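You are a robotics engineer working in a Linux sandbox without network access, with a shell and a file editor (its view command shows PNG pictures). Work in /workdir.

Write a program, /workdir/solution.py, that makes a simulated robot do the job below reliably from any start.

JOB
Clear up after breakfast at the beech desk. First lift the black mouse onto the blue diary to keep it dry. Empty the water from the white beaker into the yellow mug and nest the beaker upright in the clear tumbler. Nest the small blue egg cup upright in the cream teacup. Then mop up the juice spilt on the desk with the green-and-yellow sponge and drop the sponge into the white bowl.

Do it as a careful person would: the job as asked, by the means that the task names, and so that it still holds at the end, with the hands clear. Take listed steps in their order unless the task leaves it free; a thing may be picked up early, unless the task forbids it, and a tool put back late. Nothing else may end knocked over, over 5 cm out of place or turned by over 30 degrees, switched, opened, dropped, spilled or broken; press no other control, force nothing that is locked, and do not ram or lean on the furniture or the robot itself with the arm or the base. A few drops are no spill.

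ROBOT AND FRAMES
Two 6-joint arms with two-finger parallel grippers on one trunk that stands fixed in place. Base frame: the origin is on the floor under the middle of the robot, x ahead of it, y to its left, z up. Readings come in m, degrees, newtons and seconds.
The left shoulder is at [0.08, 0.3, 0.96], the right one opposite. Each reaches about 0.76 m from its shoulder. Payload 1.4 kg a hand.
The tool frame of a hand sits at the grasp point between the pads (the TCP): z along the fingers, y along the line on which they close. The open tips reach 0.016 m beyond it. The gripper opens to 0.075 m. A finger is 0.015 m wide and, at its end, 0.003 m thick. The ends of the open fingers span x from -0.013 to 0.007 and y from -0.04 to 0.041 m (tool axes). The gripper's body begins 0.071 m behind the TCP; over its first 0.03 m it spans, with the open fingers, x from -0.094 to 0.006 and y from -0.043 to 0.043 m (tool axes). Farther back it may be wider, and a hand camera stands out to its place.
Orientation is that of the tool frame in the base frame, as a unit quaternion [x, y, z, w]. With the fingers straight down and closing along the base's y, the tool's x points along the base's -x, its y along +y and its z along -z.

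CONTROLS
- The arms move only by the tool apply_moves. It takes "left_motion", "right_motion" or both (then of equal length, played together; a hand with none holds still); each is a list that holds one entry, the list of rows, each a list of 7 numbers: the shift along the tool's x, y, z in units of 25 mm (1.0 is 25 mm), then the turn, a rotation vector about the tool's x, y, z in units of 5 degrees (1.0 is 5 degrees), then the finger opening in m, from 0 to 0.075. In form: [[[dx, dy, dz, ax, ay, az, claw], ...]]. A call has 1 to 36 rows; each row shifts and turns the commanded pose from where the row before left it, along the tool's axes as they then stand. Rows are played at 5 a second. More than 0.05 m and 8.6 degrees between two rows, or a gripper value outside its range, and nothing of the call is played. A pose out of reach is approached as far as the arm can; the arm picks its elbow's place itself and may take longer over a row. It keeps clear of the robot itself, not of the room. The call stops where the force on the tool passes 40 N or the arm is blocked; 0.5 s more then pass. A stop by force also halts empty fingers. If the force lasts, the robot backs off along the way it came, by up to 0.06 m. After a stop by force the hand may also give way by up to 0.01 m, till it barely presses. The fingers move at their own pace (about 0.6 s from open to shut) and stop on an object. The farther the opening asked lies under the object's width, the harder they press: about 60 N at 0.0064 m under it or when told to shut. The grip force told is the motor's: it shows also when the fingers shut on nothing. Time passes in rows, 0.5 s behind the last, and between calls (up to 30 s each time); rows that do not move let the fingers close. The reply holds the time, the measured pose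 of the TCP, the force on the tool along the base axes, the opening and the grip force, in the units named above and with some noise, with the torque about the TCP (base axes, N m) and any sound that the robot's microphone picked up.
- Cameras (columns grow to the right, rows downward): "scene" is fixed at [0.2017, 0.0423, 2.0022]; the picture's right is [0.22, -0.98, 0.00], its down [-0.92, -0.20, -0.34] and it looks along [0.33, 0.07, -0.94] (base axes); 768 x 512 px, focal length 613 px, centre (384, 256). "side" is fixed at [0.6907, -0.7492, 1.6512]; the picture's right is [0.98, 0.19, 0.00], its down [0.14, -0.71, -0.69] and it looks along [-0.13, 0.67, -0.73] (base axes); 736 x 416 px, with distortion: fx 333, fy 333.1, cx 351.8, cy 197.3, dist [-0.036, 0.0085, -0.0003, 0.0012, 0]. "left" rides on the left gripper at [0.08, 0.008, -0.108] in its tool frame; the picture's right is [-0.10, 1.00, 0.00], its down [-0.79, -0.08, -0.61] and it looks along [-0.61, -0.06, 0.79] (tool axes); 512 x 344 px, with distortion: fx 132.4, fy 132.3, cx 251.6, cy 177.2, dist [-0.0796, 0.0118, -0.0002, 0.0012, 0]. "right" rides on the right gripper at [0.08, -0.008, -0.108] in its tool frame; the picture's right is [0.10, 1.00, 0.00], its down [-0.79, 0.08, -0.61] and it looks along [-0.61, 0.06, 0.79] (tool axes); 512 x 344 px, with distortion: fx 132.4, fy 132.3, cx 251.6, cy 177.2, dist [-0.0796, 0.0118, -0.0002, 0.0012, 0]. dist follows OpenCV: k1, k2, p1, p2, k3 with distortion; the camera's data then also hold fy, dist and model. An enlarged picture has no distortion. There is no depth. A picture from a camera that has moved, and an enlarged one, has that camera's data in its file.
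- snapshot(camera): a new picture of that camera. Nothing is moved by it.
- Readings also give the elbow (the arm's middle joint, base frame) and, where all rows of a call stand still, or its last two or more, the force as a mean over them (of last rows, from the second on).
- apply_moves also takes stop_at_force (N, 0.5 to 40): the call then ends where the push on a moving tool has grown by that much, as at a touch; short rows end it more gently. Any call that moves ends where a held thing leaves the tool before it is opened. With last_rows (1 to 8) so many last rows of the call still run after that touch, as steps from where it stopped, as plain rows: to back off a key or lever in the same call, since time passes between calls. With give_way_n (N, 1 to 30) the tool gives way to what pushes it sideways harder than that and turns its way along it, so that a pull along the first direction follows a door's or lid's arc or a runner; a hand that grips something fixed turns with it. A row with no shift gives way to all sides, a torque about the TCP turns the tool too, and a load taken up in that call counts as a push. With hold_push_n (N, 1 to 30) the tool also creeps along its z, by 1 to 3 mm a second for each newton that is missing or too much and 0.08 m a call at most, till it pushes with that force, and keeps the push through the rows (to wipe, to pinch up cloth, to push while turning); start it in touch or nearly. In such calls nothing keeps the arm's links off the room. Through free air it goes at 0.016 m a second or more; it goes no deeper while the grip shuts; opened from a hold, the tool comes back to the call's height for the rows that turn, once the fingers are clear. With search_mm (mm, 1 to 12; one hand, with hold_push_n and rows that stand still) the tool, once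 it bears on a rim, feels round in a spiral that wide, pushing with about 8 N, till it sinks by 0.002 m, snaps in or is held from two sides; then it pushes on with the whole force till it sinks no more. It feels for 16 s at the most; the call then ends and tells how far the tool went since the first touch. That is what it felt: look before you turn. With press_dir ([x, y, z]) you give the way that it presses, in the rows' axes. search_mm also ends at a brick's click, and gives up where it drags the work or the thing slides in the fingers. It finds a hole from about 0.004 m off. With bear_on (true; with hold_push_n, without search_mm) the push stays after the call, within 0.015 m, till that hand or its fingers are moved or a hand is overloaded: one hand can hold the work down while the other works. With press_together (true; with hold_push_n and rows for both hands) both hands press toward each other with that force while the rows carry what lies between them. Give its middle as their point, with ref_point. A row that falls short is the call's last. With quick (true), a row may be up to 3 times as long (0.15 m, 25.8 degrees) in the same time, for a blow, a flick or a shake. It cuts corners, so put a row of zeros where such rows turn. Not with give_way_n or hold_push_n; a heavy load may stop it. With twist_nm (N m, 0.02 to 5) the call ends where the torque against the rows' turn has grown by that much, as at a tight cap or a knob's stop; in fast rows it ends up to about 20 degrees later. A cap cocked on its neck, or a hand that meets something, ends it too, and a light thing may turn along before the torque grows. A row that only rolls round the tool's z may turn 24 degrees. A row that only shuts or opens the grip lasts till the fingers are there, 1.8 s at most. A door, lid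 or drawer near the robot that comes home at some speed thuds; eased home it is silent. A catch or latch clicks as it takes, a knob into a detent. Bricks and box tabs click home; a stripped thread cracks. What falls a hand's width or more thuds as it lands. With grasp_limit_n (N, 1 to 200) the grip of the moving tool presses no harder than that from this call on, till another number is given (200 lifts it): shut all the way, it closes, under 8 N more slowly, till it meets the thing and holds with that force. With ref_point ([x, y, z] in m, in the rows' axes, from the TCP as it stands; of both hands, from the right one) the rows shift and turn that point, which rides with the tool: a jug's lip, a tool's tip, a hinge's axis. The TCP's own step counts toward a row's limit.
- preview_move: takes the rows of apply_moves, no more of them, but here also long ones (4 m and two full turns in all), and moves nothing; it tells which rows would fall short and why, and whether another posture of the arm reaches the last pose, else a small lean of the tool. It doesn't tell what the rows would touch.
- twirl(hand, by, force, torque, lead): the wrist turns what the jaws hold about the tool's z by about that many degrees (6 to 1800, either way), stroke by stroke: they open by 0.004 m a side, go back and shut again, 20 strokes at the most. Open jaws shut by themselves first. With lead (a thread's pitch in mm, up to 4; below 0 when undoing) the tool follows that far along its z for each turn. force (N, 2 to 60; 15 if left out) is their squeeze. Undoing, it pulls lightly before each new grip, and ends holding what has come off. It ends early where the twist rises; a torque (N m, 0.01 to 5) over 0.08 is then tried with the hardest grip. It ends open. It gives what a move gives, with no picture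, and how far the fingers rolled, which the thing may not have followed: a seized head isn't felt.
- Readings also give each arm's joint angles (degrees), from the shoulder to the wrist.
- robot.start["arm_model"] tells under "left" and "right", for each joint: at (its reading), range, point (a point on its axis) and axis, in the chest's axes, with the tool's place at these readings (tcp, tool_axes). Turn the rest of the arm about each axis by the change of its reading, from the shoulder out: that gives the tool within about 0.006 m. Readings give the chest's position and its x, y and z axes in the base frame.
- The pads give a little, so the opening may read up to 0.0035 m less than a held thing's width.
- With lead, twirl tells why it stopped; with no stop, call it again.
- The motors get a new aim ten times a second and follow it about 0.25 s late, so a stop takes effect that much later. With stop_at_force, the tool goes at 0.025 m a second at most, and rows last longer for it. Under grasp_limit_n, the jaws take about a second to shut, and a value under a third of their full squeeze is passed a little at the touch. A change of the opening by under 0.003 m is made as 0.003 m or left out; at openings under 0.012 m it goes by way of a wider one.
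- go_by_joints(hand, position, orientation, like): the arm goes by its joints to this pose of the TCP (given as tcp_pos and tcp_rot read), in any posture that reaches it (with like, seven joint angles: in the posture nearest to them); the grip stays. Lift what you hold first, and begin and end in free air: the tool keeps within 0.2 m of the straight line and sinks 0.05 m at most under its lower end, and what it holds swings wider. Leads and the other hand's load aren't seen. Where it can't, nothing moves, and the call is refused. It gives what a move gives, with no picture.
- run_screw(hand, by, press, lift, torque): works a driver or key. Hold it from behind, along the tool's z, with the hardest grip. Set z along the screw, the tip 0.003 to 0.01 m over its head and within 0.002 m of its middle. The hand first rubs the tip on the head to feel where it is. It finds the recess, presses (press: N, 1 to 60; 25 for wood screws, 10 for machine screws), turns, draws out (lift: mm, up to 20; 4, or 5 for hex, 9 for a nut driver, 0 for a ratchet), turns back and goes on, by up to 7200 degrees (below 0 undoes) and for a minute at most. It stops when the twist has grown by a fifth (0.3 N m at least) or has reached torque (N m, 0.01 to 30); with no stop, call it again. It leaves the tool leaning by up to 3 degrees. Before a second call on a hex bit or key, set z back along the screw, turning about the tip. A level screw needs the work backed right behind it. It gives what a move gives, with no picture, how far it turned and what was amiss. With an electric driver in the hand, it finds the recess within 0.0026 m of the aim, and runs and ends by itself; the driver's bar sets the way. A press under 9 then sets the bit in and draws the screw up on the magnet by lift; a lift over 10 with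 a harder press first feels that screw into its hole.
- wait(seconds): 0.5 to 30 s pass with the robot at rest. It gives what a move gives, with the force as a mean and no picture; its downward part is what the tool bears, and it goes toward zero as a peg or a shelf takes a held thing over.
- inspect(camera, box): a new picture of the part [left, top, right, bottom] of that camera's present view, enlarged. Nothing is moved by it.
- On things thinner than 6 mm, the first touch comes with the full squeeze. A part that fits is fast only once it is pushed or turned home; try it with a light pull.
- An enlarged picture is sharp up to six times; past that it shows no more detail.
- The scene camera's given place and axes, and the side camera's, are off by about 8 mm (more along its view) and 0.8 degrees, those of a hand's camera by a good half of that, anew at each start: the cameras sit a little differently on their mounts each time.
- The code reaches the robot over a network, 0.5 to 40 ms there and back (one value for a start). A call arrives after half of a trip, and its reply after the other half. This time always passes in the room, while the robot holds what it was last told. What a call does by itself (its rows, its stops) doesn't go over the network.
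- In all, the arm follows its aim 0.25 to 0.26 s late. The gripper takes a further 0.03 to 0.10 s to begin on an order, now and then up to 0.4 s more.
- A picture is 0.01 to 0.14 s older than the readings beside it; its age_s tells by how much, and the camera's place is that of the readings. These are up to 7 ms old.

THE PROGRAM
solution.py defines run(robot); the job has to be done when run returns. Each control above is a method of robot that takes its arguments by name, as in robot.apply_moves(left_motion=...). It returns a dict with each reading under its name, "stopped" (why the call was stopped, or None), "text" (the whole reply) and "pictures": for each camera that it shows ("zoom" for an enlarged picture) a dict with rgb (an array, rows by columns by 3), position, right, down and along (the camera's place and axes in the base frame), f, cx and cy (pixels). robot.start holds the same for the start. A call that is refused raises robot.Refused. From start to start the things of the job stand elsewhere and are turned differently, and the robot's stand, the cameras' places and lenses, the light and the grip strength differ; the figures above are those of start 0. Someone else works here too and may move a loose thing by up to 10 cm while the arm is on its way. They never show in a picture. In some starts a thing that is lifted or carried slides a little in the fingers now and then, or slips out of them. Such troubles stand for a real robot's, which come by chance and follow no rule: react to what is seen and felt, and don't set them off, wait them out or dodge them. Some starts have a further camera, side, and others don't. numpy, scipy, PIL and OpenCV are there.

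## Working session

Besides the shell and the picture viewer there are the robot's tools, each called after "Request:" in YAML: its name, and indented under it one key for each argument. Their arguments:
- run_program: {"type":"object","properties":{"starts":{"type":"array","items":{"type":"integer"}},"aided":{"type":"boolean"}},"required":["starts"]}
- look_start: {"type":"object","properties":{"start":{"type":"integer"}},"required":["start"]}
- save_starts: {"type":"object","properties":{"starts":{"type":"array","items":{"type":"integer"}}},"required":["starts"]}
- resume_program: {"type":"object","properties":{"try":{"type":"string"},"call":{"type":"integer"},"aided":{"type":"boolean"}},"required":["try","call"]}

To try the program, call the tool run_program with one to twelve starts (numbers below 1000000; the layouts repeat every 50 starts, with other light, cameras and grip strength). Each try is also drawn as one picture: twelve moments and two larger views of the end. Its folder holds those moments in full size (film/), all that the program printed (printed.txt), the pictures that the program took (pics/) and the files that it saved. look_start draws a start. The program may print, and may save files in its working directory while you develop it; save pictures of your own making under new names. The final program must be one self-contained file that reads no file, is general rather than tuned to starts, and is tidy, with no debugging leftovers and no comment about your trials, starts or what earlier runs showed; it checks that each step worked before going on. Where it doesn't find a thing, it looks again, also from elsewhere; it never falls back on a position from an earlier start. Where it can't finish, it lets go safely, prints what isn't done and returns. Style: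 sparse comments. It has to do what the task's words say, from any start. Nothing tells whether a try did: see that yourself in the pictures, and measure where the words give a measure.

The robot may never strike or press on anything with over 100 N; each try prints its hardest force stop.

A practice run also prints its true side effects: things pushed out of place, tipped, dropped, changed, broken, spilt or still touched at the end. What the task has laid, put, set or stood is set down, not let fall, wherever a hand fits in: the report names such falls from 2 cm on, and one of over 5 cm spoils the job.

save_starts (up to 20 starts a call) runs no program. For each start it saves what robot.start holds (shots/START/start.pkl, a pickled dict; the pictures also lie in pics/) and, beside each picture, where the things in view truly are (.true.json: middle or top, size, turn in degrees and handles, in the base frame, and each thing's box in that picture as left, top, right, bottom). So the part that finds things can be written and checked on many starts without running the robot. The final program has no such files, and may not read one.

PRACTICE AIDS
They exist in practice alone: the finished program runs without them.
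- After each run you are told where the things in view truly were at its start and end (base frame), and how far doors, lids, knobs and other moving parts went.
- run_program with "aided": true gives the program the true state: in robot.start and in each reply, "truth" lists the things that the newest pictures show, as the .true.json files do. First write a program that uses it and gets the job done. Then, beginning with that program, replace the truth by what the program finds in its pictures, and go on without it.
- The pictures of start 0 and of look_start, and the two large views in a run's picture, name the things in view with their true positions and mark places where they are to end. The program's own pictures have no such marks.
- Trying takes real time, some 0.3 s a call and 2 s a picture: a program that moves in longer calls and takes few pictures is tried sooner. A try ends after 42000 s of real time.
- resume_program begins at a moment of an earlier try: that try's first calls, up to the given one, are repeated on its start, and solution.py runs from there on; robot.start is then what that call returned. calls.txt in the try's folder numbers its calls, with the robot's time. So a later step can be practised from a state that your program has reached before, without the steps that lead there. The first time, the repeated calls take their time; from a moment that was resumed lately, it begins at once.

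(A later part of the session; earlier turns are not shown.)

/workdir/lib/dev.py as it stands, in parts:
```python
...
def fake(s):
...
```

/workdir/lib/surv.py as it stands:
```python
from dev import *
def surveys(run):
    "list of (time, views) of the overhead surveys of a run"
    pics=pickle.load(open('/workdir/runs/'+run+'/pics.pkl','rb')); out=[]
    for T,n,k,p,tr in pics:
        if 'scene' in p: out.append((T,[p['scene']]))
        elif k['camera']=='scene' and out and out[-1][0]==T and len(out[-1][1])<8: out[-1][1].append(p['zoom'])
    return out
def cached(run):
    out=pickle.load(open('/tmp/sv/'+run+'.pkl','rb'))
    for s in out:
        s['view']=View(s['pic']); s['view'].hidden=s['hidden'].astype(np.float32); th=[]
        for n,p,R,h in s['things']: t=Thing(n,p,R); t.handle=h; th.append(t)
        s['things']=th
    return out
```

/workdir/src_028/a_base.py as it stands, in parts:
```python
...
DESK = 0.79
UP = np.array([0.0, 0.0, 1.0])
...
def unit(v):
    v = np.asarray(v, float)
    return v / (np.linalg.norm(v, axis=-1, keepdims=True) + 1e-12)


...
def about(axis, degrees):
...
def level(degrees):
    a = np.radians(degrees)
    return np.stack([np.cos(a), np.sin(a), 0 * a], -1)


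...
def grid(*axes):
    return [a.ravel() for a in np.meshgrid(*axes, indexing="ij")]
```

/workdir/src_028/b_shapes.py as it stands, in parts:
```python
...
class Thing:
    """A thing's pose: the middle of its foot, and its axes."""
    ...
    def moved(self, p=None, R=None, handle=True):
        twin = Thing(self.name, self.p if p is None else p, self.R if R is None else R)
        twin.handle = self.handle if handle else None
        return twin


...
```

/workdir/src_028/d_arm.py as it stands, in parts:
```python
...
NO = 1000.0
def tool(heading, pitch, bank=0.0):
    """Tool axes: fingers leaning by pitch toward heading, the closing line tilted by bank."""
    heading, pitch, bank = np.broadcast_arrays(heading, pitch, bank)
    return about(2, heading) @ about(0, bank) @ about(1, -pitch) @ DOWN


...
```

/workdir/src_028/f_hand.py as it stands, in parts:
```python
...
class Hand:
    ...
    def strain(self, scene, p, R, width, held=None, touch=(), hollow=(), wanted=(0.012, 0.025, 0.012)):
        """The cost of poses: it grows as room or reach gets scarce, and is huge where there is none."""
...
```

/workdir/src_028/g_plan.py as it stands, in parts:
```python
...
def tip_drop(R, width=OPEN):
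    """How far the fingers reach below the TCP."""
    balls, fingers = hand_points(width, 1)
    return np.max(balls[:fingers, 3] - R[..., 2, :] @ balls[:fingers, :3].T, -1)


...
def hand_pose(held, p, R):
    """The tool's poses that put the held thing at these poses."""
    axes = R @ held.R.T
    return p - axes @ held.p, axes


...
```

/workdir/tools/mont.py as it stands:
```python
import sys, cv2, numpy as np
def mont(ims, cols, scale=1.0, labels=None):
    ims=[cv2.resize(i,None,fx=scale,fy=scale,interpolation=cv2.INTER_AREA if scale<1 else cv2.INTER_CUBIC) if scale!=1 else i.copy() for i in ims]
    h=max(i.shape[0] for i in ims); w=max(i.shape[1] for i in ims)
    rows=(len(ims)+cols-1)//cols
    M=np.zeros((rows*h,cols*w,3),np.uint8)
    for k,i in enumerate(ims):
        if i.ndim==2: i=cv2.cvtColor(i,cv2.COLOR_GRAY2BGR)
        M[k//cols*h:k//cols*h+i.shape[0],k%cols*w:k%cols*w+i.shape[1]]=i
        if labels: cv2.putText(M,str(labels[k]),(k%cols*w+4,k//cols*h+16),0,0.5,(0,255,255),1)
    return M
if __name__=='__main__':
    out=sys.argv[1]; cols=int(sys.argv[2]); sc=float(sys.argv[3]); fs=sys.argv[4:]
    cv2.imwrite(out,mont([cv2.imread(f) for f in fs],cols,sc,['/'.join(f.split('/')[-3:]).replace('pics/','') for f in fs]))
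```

View /workdir/view/b.png

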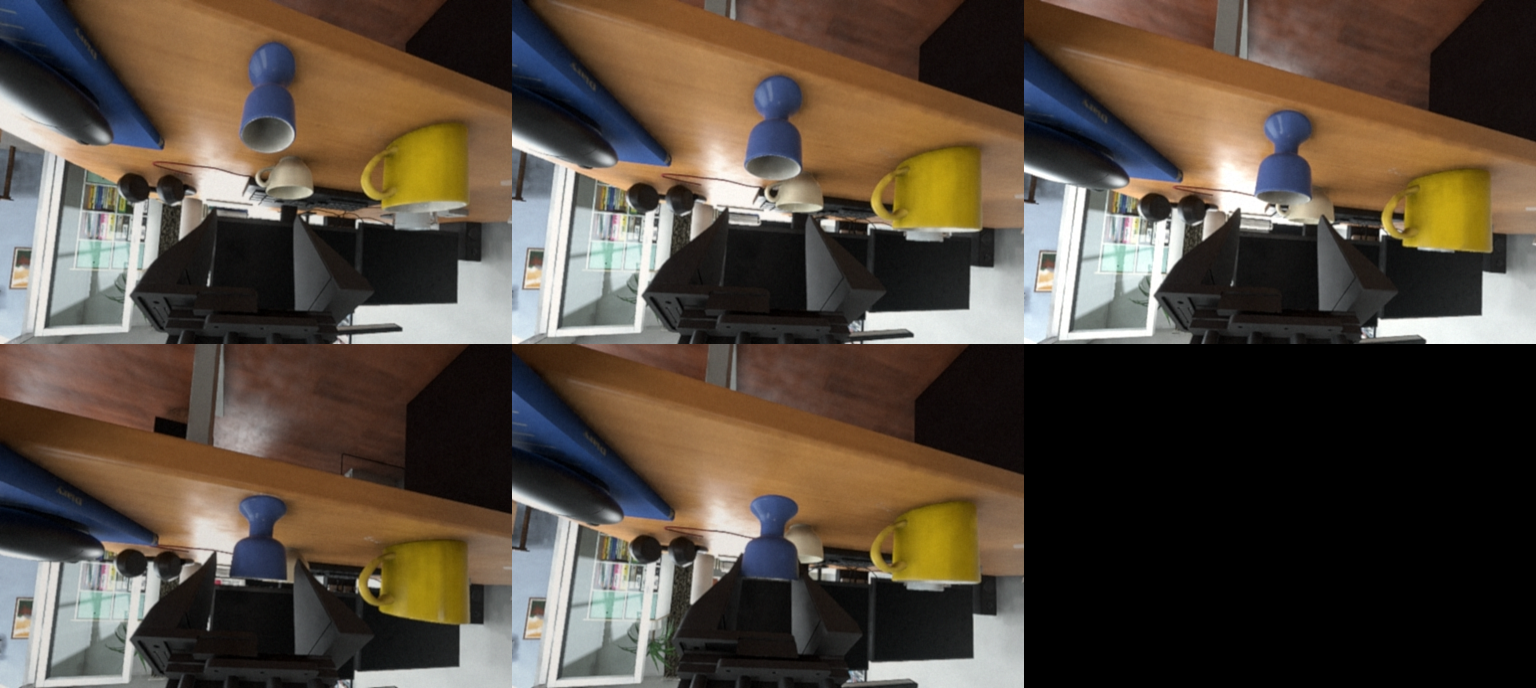

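```bash
cd /workdir; cat lib/dev.py | head -70; cat tools/plan_all.py | head -50; cat build.py; cat tools/cache_surveys.py; nproc
```

```text
import glob,sys,pickle,types
sys.path.insert(0,'/workdir/tools')
def source(): return ''.join(open(f).read() for f in sorted(glob.glob('/workdir/src/*.py')))
open('/tmp/built_%d.py'%__import__('os').getpid(),'w').write(source())
exec(compile(source(),'/tmp/built_%d.py'%__import__('os').getpid(),'exec'))
from mont import mont
np.set_printoptions(precision=3,suppress=True,linewidth=200)
TN={'computer mouse':'mouse','tape water cup':'beaker','cereal bowl':'bowl'}
def true_things(lst):
    out={}
    for t in lst:
        n=TN.get(t['name'],t['name'])
        if n not in PIECES: continue
        c=np.array(t['centre']); yaw=t.get('yaw',0)
        if n=='mouse': yaw+=90
        if n in('mug','teacup'): c=c-level(float(yaw))*{'mug':0.019,'teacup':0.0128}[n]
        if n=='diary': yaw=yaw+2
        if n=='sponge':
            k=np.array(t['corners']); e=max([k[1]-k[0],k[2]-k[1]],key=lambda v:np.hypot(*v[:2])); yaw=bearing(e); c=k.mean(0)
        out[n]=Thing(n,[c[0],c[1],t['foot_top_z'][0] if 'foot_top_z' in t else DESK],about(2,yaw))
        if 'handles' in t: out[n].handle=bearing(np.array(t['handles'][0])-c)
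    return out
def start_truth(s):
    import json
    out={}
    for c in ['right','left','side','scene']:
        try: out.update(true_things(json.load(open(f'/workdir/shots/{s}/pics/000_{c}.true.json'))['things']))
        except FileNotFoundError: pass
    return out
def draw(view,things,scale=1,img=None,col=(255,0,255)):
    if img is None: img=cv2.resize(np.clip(view.rgb*1.2,0,255).astype(np.uint8)[...,::-1],None,fx=scale,fy=scale,interpolation=cv2.INTER_CUBIC)
    for t in things:
        P,n=outline(view,t)
        for u in view.project(P):
            if view.within(u): cv2.circle(img,tuple(np.round(((u+.5)*scale-.5)*4).astype(int)),3,col,-1,shift=2)
    return img
def fake(s):
    "scene + hands from a saved start (truth for things, start snapshot for clutter)"
    st=pickle.load(open(f'/workdir/shots/{s}/start.pkl','rb')); T=start_truth(s)
    sc=Scene(); sc.things=T; v=plan_view([View(st['pictures']['scene'])]); F=Finder(v)
    found=[t for t in (F.find(n,[],0,None) for n in ('mug','teacup','mouse','beaker','sponge')) if t and norm(t.p-T[t.name].p)<0.05]
    v.p=v.p+np.median([T[t.name].p-t.p for t in found],0)
    sc.view=v; sc.edge=F.front_edge(); sc.clutter=F.clutter([t.moved() for t in T.values()],(sc.edge[0]+[0.19,0,0],sc.edge[1]))
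    O=Offsets(); rb=types.SimpleNamespace(start=st)
    return sc,Hand(rb,'left',O),Hand(rb,'right',O)
def hpb(R):
    h=np.degrees(np.arctan2(-R[0,1],R[1,1])); L=about(2,-h)@R@DOWN; return h,np.degrees(np.arctan2(-L[0,2],L[0,0])),np.degrees(np.arcsin(R[2,1]))
import sys; sys.path.insert(0,'/workdir/lib'); from dev import *
import time
for s in map(int,sys.argv[1:]):
    sc,L,Rr=fake(s); T=sc.things; line=''; t0=time.time()
    job=Job.__new__(Job); job.poured=False; job.worst_pour=12; job.hands=[L,Rr]
    for n,host in HOSTS.items():
        def desc(sc):
            c,g,nu,H=job.easiest(sc,n,job.effort); txt='%s %4.1f'%(H.name[0],c)
            if g and g[0] is not None:
                txt+=' p%2.0f b%.0f'%hpb(g[1])[1:]
                if n=='beaker': pc,pl=pouring(H,sc.without(n),in_hand(T[n],*g),T['mug']); txt+=' pour%.1f lip%.0f'%(pc,(pl or (0,999))[1])
            if nu:
                ps=nu[1]; R=ps[0][1]; txt+=' N o%.0f p%.0f tw%3.0f d%2.0f'%(nu[0]*1000,np.degrees(np.arccos(-R[2,2])),wrap(hpb(ps[-1][1])[0]-hpb(R)[0]) if n=='sponge' else 10*(len(ps)-3),norm((ps[-1][0]-ps[0][0])[:2])*1000)
                if n=='mouse': txt+=' h%.0f roll%.0f out%.0f'%(bearing(R[:,2])-H.outward(T[n].p),np.degrees(turn_of(tool(bearing(R[:,2]),np.degrees(np.arccos(-R[2,2]))).T@R)[2]),1000*(ps[0][0]-T[n].p)@level(H.outward(T[n].p)))
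            return c,txt
        c,txt=desc(sc)
        if c>10 and n=='mouse': txt+=' [no egg: %s]'%desc(sc.without('egg cup'))[1]
        if c>7.5 or 'tw' in txt: line+=' | %s %s'%(n[:3],txt)
        T[n]=T[n].moved(T[host].p+UP*FLOOR[host],T[host].R)
    if line: print(s,line,'%.0fs'%(time.time()-t0),flush=True)
import sys,glob
src=''.join(open(f).read() for f in sorted(glob.glob('/workdir/src/*.py')))
if len(sys.argv)>1:
    extra=open(sys.argv[1]).read() if sys.argv[1]!='dev' else 'def main(job): job.run()\n'
    src+=open('/workdir/lib/tail.py').read().replace('EXTRA\n',extra)
open('/workdir/solution.py','w').write(src); compile(src,'s','exec')
"stores plan views + things of each survey in /tmp/sv/RUN.pkl"
import sys,re,os; sys.path.insert(0,'/workdir/lib')
from surv import *
os.makedirs('/tmp/sv',exist_ok=True)
for run in sys.argv[1:]:
    run=run.rstrip('/').split('/')[-1]; out=[]; lift=None
    lines=open('/workdir/runs/'+run+'/log.txt').readlines()
    L={float(l.split()[0]):l for l in lines if ' survey' in l}; tm=min([float(l.split()[0]) for l in lines if '== mop' in l],default=1e9)
    job=Job.__new__(Job); job.scene=Scene(); job.hands=[]; edge=None; done=set()
    for T,P in surveys(run):
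        if T not in L or T in done: continue
        done.add(T); views=[View(p) for p in P]
        if lift is None: f=Finder(plan_view(views)); lift=f.height_error(list(job.locate(f,{}).values()))
        f=Finder(plan_view(views,lift)); job.scene.hosts={}; job.scene.things=job.locate(f,{}); edge=edge or f.front_edge(); v=f.view
        out.append(dict(T=T,after=T>tm,pic=dict(rgb=v.raw.astype(np.float16),f=v.f,cx=v.centre[0]+.5,cy=v.centre[1]+.5,position=v.p,right=v.R[:,0],down=v.R[:,1],along=v.R[:,2]),hidden=v.hidden>.5,edge=edge,things=[(t.name,t.p,t.R,t.handle) for t in job.scene.things.values()]))
    pickle.dump(out,open('/tmp/sv/'+run+'.pkl','wb'))
2
```

```bash
cd /workdir; cat lib/devlog.py 2>/dev/null | head -120; ls lib; cat tools/brief.sh; cat exp/e10.py
```

```text
__pycache__
closeup.py
dev.py
ed.py
kin.py
surv.py
tail.py
truth.py
for r in "$@"; do echo "--- $r"; awk '/==|!!|SOUND|Error|Traceback/{sub(/^ +/,""); printf "%s; ", substr($0,1,70)} /grip . 0.0/{printf "w%s; ",$6} / survey/{match($0,/wet [A-Za-z0-9]+ missing \[[^]]*\]/); s=substr($0,RSTART,RLENGTH); sub(/ missing \[\]/,"",s); printf "[%s %s]\n",$2,s}' $r/log.txt | sed 's/== //g; s/survey/s/'; done
def main(job):
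    n=[0]; nd=Job.nudge
    def nudge(j,hand,name,opening,poses):
        n[0]+=1
        if n[0]>8: raise Hopeless('enough')
        t=j.scene.things[name]; log('plan nudge',len(poses),'from',poses[0][0]*1000,'to',poses[-1][0]*1000,hpb(poses[0][1]),hpb(poses[-1][1]))
        rise=Hand.rise
        def r(h,*a,**k):
            film(j,'n%d'%n[0],t.p,0.13); Hand.rise=rise; return rise(h,*a,**k)
        Hand.rise=r
        try: return nd(j,hand,name,opening,poses)
        finally: Hand.rise=rise
    Job.nudge=nudge
    ez=Job.easiest
    def easiest(j,scene,name,*a,**k):
        r=ez(j,scene,name,*a,**k); log('easiest',name,'%.1f'%r[0],'grip' if r[1] else 'nudge',r[3].name); return r
    Job.easiest=easiest
    po=Job.pour
    def pour(j,hand,plan): log('pour plan',plan); return po(j,hand,plan)
    Job.pour=pour
    pick=int(abs(job.robot.start['left_tcp_pos'][1]+job.robot.start['right_tcp_pos'][2]*3)*1e4+.5)%6
    want=[('mouse',1),('beaker',1),('beaker',2),('egg cup',1),('sponge',1),('egg cup',1)][pick]; seen={}; hs=Hand.has_slid
    def has_slid(h):
        n=h.held.name; seen[n]=seen.get(n,0)+1; real=hs(h)
        log('slide',n,'%.1f'%(1000*(h.first_held.p@h.first_held.R[:,2]-h.held.p@h.held.R[:,2])),real,'FORCED' if (n,seen[n])==want else '')
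        return real or (n,seen[n])==want
    Hand.has_slid=has_slid
    job.run()
```

```bash
cd /workdir; cat lib/tail.py; cat lib/surv.py lib/ed.py; export OMP_NUM_THREADS=1; python3 - <<'EOF'
import sys; sys.path.insert(0,'/workdir/lib'); from dev import *
sc,L,R=fake(0); print(R.chain.low,R.chain.high,R.chain.base,R.chain.shoulder,R.chain.upper,R.chain.fore,R.chain.neck,R.chain.wrist, sc.edge)
EOF
```

```text
# ===== dev harness =====
import pickle, time, traceback, sys, os
np.set_printoptions(precision=1,suppress=True,linewidth=200)
_L=open('log.txt','w'); _N=[0]; _T=[0.]
def log(*a): print('%6.1f'%_T[0],*a,file=_L,flush=True)
def hpb(R):
    h=np.degrees(np.arctan2(-R[0,1],R[1,1])); L=about(2,-h)@R@DOWN; return np.array([h,np.degrees(np.arctan2(-L[0,2],L[0,0])),np.degrees(np.arcsin(R[2,1]))])
def _draw(view,things):
    img=np.clip(view.rgb*1.3,0,255).astype(np.uint8)[...,::-1].copy(); img[view.hidden>.5,0]=np.minimum(img[view.hidden>.5,0].astype(int)+40,255)
    for t in things:
        P=tumbler_lines(view,t)[0] if t.name=='tumbler' else outline(view,t)[0]
        for u in view.project(P): cv2.circle(img,tuple(np.round(u*4).astype(int)),3,(255,0,255),-1,shift=2)
    return img
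_ag=agreement; _last=[]
def agreement(view,things,only=None):
    r=_ag(view,things,only)
    if only is None and view.size[0]<900: _last.append((_draw(view,things),r))
    return r
def _wrap(cls,name,before=None,after=None):
    f=getattr(cls,name)
    def g(self,*a,**k):
        st=before(self,*a,**k) if before else None
        try: r=f(self,*a,**k); return r
        finally:
            if after: after(self,st,*a,**k)
    setattr(cls,name,g)
def _lb(job,hand,focus=None,*a,**k): _last.clear(); return hand.pose,(job.scene.things[focus].p if focus in job.scene.things else None),hand.held
def _la(job,st,hand,focus=None,*a,**k):
    _N[0]+=1; (p0,R0),f0,h0=st; p,R=hand.pose
    if _last: cv2.imwrite('look%03d.jpg'%_N[0],np.minimum(_last[0][0],_last[-1][0])//2+np.maximum(_last[0][0],_last[-1][0])//2 if len(_last)>1 else _last[0][0])
    s='look%03d %s d%s r%s'%(_N[0],hand.name[0],(p-p0)*1000,np.degrees(turn_of(R@R0.T)))
    if f0 is not None and focus in job.scene.things: s+=' f%s'%((job.scene.things[focus].p-f0)[:2]*1000)
    if h0 is not None and hand.held: 
        o=lambda h:h.p-h.R[:,2]*(h.p@h.R[:,2]); s+=' held%s%s w%.1f'%(-(hand.held.R.T@hand.held.p)*1000,np.degrees(turn_of(hand.held.R@h0.R.T)),hand.width*1000)
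    log(s,' '.join('%s:%.2f/%d'%(n[:3],a,b) for _,r in _last for n,(a,b) in r.items() if b>15))
_wrap(Job,'look',_lb,_la)
def _ma(hand,st,*poses,**k):
    p,R=hand.pose; log('  move',hand.name[0],len(poses),poses[-1][0]*1000,hpb(poses[-1][1]),'err',(p-poses[-1][0])*1000,'%.1f'%np.degrees(norm(turn_of(R.T@poses[-1][1]))),'F',np.array(hand.reading[hand.name+'_contact_force']))
_wrap(Hand,'move',None,_ma)
_wrap(Hand,'grip',None,lambda h,st,o,*a,**k:log('  grip',h.name[0],'%.1f -> %.1f F %.1f'%(o*1000,h.width*1000,h.reading[h.name+'_gripper_force'])))
def _sa(job,st):
    _N[0]+=1; sc=job.scene
    if sc.view is None: return
    im=_draw(sc.view,list(sc.things.values()))
    if job.wet is not None:
        for u in sc.view.project(job.wet): im[int(round(u[1])),int(round(u[0]))]=(255,255,0)
    cv2.imwrite('survey%03d.jpg'%_N[0],im)
    log('survey%03d'%_N[0],list(sc.hosts),'wet',None if job.wet is None else len(job.wet),'missing',[n for n in NAMES if n not in sc.things],' '.join('%s(%.0f,%.0f%s)'%(n[:3],*t.p[:2]*1000,'' if n in CUPS else ',%.0f'%t.yaw) for n,t in sc.things.items()))
_wrap(Job,'survey',None,_sa)
for _n in ('nudge','grasp','put','pour','mop','set_aside','wipe'): _wrap(Job,_n,lambda j,h,*a,_n=_n,**k:log('==',_n,h.name,a[0] if a and isinstance(a[0],str) else getattr(a[0],'name','') if a else ''))
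_wrap(Job,'recover',lambda j:isinstance(sys.exc_info()[1],Trouble) or log('!! Error',traceback.format_exc()))
_ti=Trouble.__init__
def _tinit(self,*a): log('!! Trouble',*a); _ti(self,*a)
Trouble.__init__=_tinit
class Spy:
    def __init__(s,r): s.r=r; s.start=r.start; s.Refused=r.Refused; s.pics=[]; s.moves=[]; s.cost={}
    def __getattr__(s,n):
        f=getattr(s.r,n)
        def g(**k):
            t0=time.time(); r=f(**k); c=s.cost.setdefault(n+k.get('camera','')[:1],[0,0]); c[0]+=1; c[1]+=int(time.time()-t0+.5)
            if n not in('inspect','preview_move'): s.moves.append((n,k,{a:b for a,b in r.items() if a not in('pictures','truth')}))
            _T[0]=r.get('time',_T[0]) or _T[0]
            if n in('inspect','snapshot'): s.pics.append((_T[0],_N[0]+1,k,r['pictures'],r.get('truth')))
            for key in r:
                if 'sound' in key and r[key]: log('SOUND',r[key])
            return r
        return g
def film(job,tag,hand=None,half=0.13,cams=('side','scene')):
    "outside views of the hand"
    p=hand.pose[0] if hand is not None and not isinstance(hand,np.ndarray) else hand
    for c in cams:
        if c in job.robot.start['pictures']:
            v=View(job.robot.start['pictures'][c]); u=v.project(p); d=half*v.f/v.depth(p)
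            box=np.clip(np.r_[u-d,u+d],0,np.r_[v.size,v.size]-1)
            try: cv2.imwrite('film_%s_%s.jpg'%(tag,c),job.zoom(c,box)['rgb'][...,::-1])
            except Exception as e: log('film',e)
EXTRA
def run(robot):
    spy=Spy(robot); t0=time.time()
    try: main(Job(spy))
    except Exception: log(traceback.format_exc()); print(traceback.format_exc()[-600:])
    finally: pickle.dump([p for p in spy.pics if p[2]['camera']!='side'],open('pics.pkl','wb')); pickle.dump((spy.moves,{a:b for a,b in robot.start.items() if a!='pictures'}),open('moves.pkl','wb')); log(spy.cost); print('sim %.0f real %.0f'%(_T[0],time.time()-t0))
from dev import *
def surveys(run):
    "list of (time, views) of the overhead surveys of a run"
    pics=pickle.load(open('/workdir/runs/'+run+'/pics.pkl','rb')); out=[]
    for T,n,k,p,tr in pics:
        if 'scene' in p: out.append((T,[p['scene']]))
        elif k['camera']=='scene' and out and out[-1][0]==T and len(out[-1][1])<8: out[-1][1].append(p['zoom'])
    return out
def cached(run):
    out=pickle.load(open('/tmp/sv/'+run+'.pkl','rb'))
    for s in out:
        s['view']=View(s['pic']); s['view'].hidden=s['hidden'].astype(np.float32); th=[]
        for n,p,R,h in s['things']: t=Thing(n,p,R); t.handle=h; th.append(t)
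        s['things']=th
    return out
def sub(path,a,b,new):
    path='/workdir/'+path; s=open(path).read(); i=s.index(a); j=s.index(b,i) if b else len(s); open(path,'w').write(s[:i]+new+s[j:])
def rep(path,old,new):
    path='/workdir/'+path; s=open(path).read(); assert s.count(old)==1,(path,old,s.count(old)); open(path,'w').write(s.replace(old,new))
[ -80.  -45.    2.  -88.  -88. -118.] [ 80. 118. 175.  88.  88. 118.] [ 0.06 -0.3   0.  ] [0.02 0.96] 0.26403613234717666 0.25226816733653273 0.07398234674829442 [-0.044  0.    -0.166] (array([0.502, 0.   , 0.79 ]), array([1., 0., 0.]))
```

```bash
cd /workdir; export OMP_NUM_THREADS=1; cat > /tmp/f1.py <<'EOF'
import sys; sys.path.insert(0,'/workdir/lib'); from dev import *
sc,L,H=fake(0); sc.things={}
for edge in (0.452,0.502):
    sc.edge=(np.array([edge,0,DESK]),np.array([1.,0,0])); print('edge',edge)
    for psi in np.arange(-100,131,10.):
        R=tool(0,psi); cup=Thing('egg cup',[0,0,0]); held=cup.moved(R.T@(cup.p-UP*0.047),R.T@cup.R)
        out=[]
        for lean in (0,15):
            x,y,yaw,ld=grid(edge+np.array([0.045,0.07,0.1,0.15]),np.arange(-0.45,0.11,0.05),np.arange(0,360,10.),[0] if lean==0 else [0,90,180,270])
            A=about(2,yaw)@about(2,ld)@about(1,lean)@about(2,-ld)
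            p,Rr=hand_pose(held,np.c_[x,y,DESK+0*x+0.02*np.sin(np.radians(lean))],A)
            c=H.strain(sc,p,Rr,0.06,wanted=(0.004,0.02,1))+0.5*H.strain(sc,p+UP*0.03,Rr,0.048,held)
            k=np.argmin(c); n=len({(a,b) for a,b,d in zip(x,y,c) if d<5})
            out.append('lean %2d cost %7.1f at %.2f %.2f yaw %3.0f spots %2d'%(lean,c[k],x[k],y[k],yaw[k],n))
        print('%4.0f'%psi,' | '.join(out))
EOF
python3 /tmp/f1.py
```

```text
edge 0.452
-100 lean  0 cost 22417.0 at 0.60 -0.45 yaw 230 spots  0 | lean 15 cost  1859.2 at 0.52 -0.00 yaw 140 spots  0
 -90 lean  0 cost 63301.1 at 0.50 -0.30 yaw 110 spots  0 | lean 15 cost  1218.9 at 0.60 -0.10 yaw 270 spots  0
 -80 lean  0 cost  1847.7 at 0.60 -0.10 yaw 270 spots  0 | lean 15 cost    11.1 at 0.50 0.10 yaw 160 spots  0
 -70 lean  0 cost  1086.0 at 0.55 -0.30 yaw 100 spots  0 | lean 15 cost     2.1 at 0.50 -0.00 yaw 150 spots 41
 -60 lean  0 cost     2.1 at 0.50 0.10 yaw 160 spots  3 | lean 15 cost     0.0 at 0.50 -0.45 yaw  80 spots 42
 -50 lean  0 cost     0.0 at 0.50 -0.05 yaw 150 spots 41 | lean 15 cost     0.0 at 0.50 -0.45 yaw  80 spots 44
 -40 lean  0 cost     0.0 at 0.50 -0.45 yaw  80 spots 41 | lean 15 cost     0.0 at 0.50 -0.45 yaw  70 spots 47
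 -30 lean  0 cost     0.0 at 0.50 -0.45 yaw  80 spots 40 | lean 15 cost     0.0 at 0.50 -0.45 yaw  60 spots 47
 -20 lean  0 cost     0.0 at 0.50 -0.45 yaw  80 spots 37 | lean 15 cost     0.0 at 0.50 -0.45 yaw  50 spots 45
 -10 lean  0 cost     0.0 at 0.50 -0.45 yaw  70 spots 28 | lean 15 cost     0.0 at 0.50 -0.45 yaw  40 spots 44
   0 lean  0 cost     0.0 at 0.50 -0.45 yaw  70 spots 24 | lean 15 cost     0.0 at 0.50 -0.45 yaw   0 spots 40
  10 lean  0 cost     0.0 at 0.50 -0.45 yaw   0 spots 20 | lean 15 cost     0.0 at 0.50 -0.45 yaw   0 spots 39
  20 lean  0 cost     0.0 at 0.50 -0.45 yaw   0 spots 28 | lean 15 cost     0.0 at 0.50 -0.45 yaw   0 spots 45
  30 lean  0 cost     0.0 at 0.50 -0.45 yaw   0 spots 40 | lean 15 cost     0.0 at 0.50 -0.45 yaw   0 spots 47
  40 lean  0 cost     0.0 at 0.50 -0.45 yaw   0 spots 45 | lean 15 cost     0.0 at 0.50 -0.45 yaw   0 spots 48
  50 lean  0 cost     0.0 at 0.50 -0.45 yaw   0 spots 47 | lean 15 cost     0.0 at 0.50 -0.45 yaw   0 spots 48
  60 lean  0 cost     0.0 at 0.50 -0.45 yaw   0 spots 48 | lean 15 cost     0.0 at 0.50 -0.45 yaw   0 spots 48
  70 lean  0 cost     0.0 at 0.50 -0.45 yaw   0 spots 36 | lean 15 cost     0.0 at 0.50 -0.45 yaw   0 spots 48
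  80 lean  0 cost     0.0 at 0.50 -0.45 yaw   0 spots 36 | lean 15 cost     0.0 at 0.50 -0.45 yaw   0 spots 48
  90 lean  0 cost     0.0 at 0.50 -0.10 yaw 330 spots 18 | lean 15 cost     0.0 at 0.50 -0.45 yaw   0 spots 36
 100 lean  0 cost     1.5 at 0.52 0.10 yaw 350 spots  1 | lean 15 cost     0.0 at 0.50 -0.45 yaw  20 spots 24
 110 lean  0 cost  2633.0 at 0.60 0.05 yaw 350 spots  0 | lean 15 cost     0.0 at 0.50 0.10 yaw   0 spots  5
 120 lean  0 cost  3180.1 at 0.60 0.10 yaw  70 spots  0 | lean 15 cost  1917.1 at 0.60 0.10 yaw  10 spots  0
 130 lean  0 cost  9398.7 at 0.60 0.10 yaw  60 spots  0 | lean 15 cost  3410.9 at 0.60 0.05 yaw 350 spots  0
edge 0.502
-100 lean  0 cost 20541.5 at 0.57 -0.05 yaw 140 spots  0 | lean 15 cost  2497.6 at 0.57 -0.45 yaw  90 spots  0
 -90 lean  0 cost 82407.7 at 0.55 -0.20 yaw 120 spots  0 | lean 15 cost  1023.2 at 0.55 -0.15 yaw 120 spots  0
 -80 lean  0 cost  1847.7 at 0.60 -0.10 yaw 270 spots  0 | lean 15 cost  1513.0 at 0.55 -0.45 yaw  90 spots  0
 -70 lean  0 cost  1930.5 at 0.55 0.05 yaw 150 spots  0 | lean 15 cost     2.5 at 0.55 -0.45 yaw  90 spots 27
 -60 lean  0 cost     5.3 at 0.55 -0.00 yaw 150 spots  0 | lean 15 cost     0.0 at 0.55 -0.45 yaw  90 spots 32
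 -50 lean  0 cost     0.2 at 0.55 -0.00 yaw 150 spots 31 | lean 15 cost     0.0 at 0.55 -0.45 yaw 100 spots 34
 -40 lean  0 cost     0.0 at 0.55 -0.45 yaw  90 spots 29 | lean 15 cost     0.0 at 0.55 -0.45 yaw  80 spots 44
 -30 lean  0 cost     0.0 at 0.55 -0.45 yaw 100 spots 27 | lean 15 cost     0.0 at 0.55 -0.45 yaw  80 spots 43
 -20 lean  0 cost     0.0 at 0.55 -0.45 yaw 100 spots 25 | lean 15 cost     0.0 at 0.55 -0.45 yaw  70 spots 39
 -10 lean  0 cost     0.0 at 0.55 -0.40 yaw 100 spots 17 | lean 15 cost     0.0 at 0.55 -0.45 yaw  60 spots 35
   0 lean  0 cost     0.0 at 0.55 -0.35 yaw 110 spots 12 | lean 15 cost     0.0 at 0.55 -0.45 yaw  50 spots 27
  10 lean  0 cost     0.9 at 0.55 -0.30 yaw 110 spots  5 | lean 15 cost     0.0 at 0.55 -0.45 yaw   0 spots 27
  20 lean  0 cost     0.0 at 0.55 -0.45 yaw 340 spots 16 | lean 15 cost     0.0 at 0.55 -0.45 yaw   0 spots 39
  30 lean  0 cost     0.0 at 0.55 -0.45 yaw   0 spots 27 | lean 15 cost     0.0 at 0.55 -0.45 yaw   0 spots 44
  40 lean  0 cost     0.0 at 0.55 -0.45 yaw   0 spots 41 | lean 15 cost     0.0 at 0.55 -0.45 yaw   0 spots 47
  50 lean  0 cost     0.0 at 0.55 -0.45 yaw   0 spots 45 | lean 15 cost     0.0 at 0.55 -0.45 yaw   0 spots 47
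  60 lean  0 cost     0.0 at 0.55 -0.45 yaw   0 spots 47 | lean 15 cost     0.0 at 0.55 -0.45 yaw   0 spots 47
  70 lean  0 cost     0.0 at 0.55 -0.45 yaw   0 spots 36 | lean 15 cost     0.0 at 0.55 -0.45 yaw   0 spots 46
  80 lean  0 cost     0.0 at 0.55 -0.45 yaw   0 spots 36 | lean 15 cost     0.0 at 0.55 -0.45 yaw   0 spots 47
  90 lean  0 cost     0.0 at 0.55 -0.45 yaw  30 spots 24 | lean 15 cost     0.0 at 0.55 -0.45 yaw   0 spots 36
 100 lean  0 cost     0.0 at 0.55 0.10 yaw   0 spots  4 | lean 15 cost     0.0 at 0.55 -0.45 yaw   0 spots 24
 110 lean  0 cost  1700.3 at 0.57 0.10 yaw 350 spots  0 | lean 15 cost     0.0 at 0.55 -0.00 yaw 340 spots  9
 120 lean  0 cost  3180.1 at 0.60 0.10 yaw  70 spots  0 | lean 15 cost     1.3 at 0.55 0.10 yaw 350 spots  1
 130 lean  0 cost  6026.0 at 0.65 0.05 yaw  30 spots  0 | lean 15 cost  2096.7 at 0.65 -0.00 yaw  50 spots  0
```

```bash
cd /workdir; export OMP_NUM_THREADS=1; cat > /tmp/f2.py <<'EOF'
import sys; sys.path.insert(0,'/workdir/lib'); from dev import *
sc,L,H=fake(0); sc.things={}; sc.clutter=sc.clutter*0+1
sc.edge=(np.array([0.452,0,DESK]),np.array([1.,0,0]))
def lying(mid,yaw):
    R=about(2,yaw)@about(1,86.2); return Thing('egg cup',np.r_[mid,DESK+0.0208]-level(float(yaw))*0.031,R)
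for maxbank in (10,20):
  print('bank',maxbank)
  for r in (0.45,0.5,0.55,0.6,0.65,0.7):
    line=''
    for yaw in np.arange(0,360,20.):
        t=lying([0.06+r,-0.3],yaw); a=t.R[:,2]
        pitch,bank,flip=grid(np.arange(-40,71,5.),np.arange(-maxbank,maxbank+1,5.),[0,180])
        R=tool(yaw+flip,pitch,bank)
        mid=t.p+a*0.048
        # TCP on the line through the axis, fingers kept off the desk
        up=unit(np.cross(R[:,:,1],a)); up*=np.sign(up[:,2:])
        lift=np.maximum(DESK+0.006+tip_drop(R,0.066)-mid[2],0)/up[:,2]
        p=mid+up*lift[:,None]
        c=H.strain(sc,p,R,0.066,wanted=(0.008,0.02,1))+0.5*H.strain(sc,p+UP*0.05,R,0.066)+NO*(lift>0.008)
        psi=np.where(flip==0,pitch+86,pitch-86)
        s=' .'
        if (c<8).any(): s=' r'
        if ((c<8)&(psi>=-70)&(psi<=111)).any(): s=' l'
        if ((c<8)&(psi>=-57)&(psi<=97)).any(): s=' D'
        line+=s
    print('%.2f'%r,line)
EOF
python3 /tmp/f2.py
```

```text
bank 10
0.45  D D D D D D D D D D D D D D D D D D
0.50  l l D D D D D D D D D D D D D D D l
0.55  l l l l l D D D D D D D D D l l l l
0.60  r r r r . . D D D D D D D . . r r r
0.65  r r r . . . . D D D D D . . . . r r
0.70  . . . . . . . . . D D . . . . . . .
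bank 20
0.45  D D D D D D D D D D D D D D D D D D
0.50  l D D D D D D D D D D D D D D D D D
0.55  l l l l D D D D D D D D D D D l l l
0.60  r r r r r . D D D D D D D . r r r r
0.65  r r r r . . D D D D D D D . . r r r
0.70  . . . . . . . D D D D D . . . . . .
```

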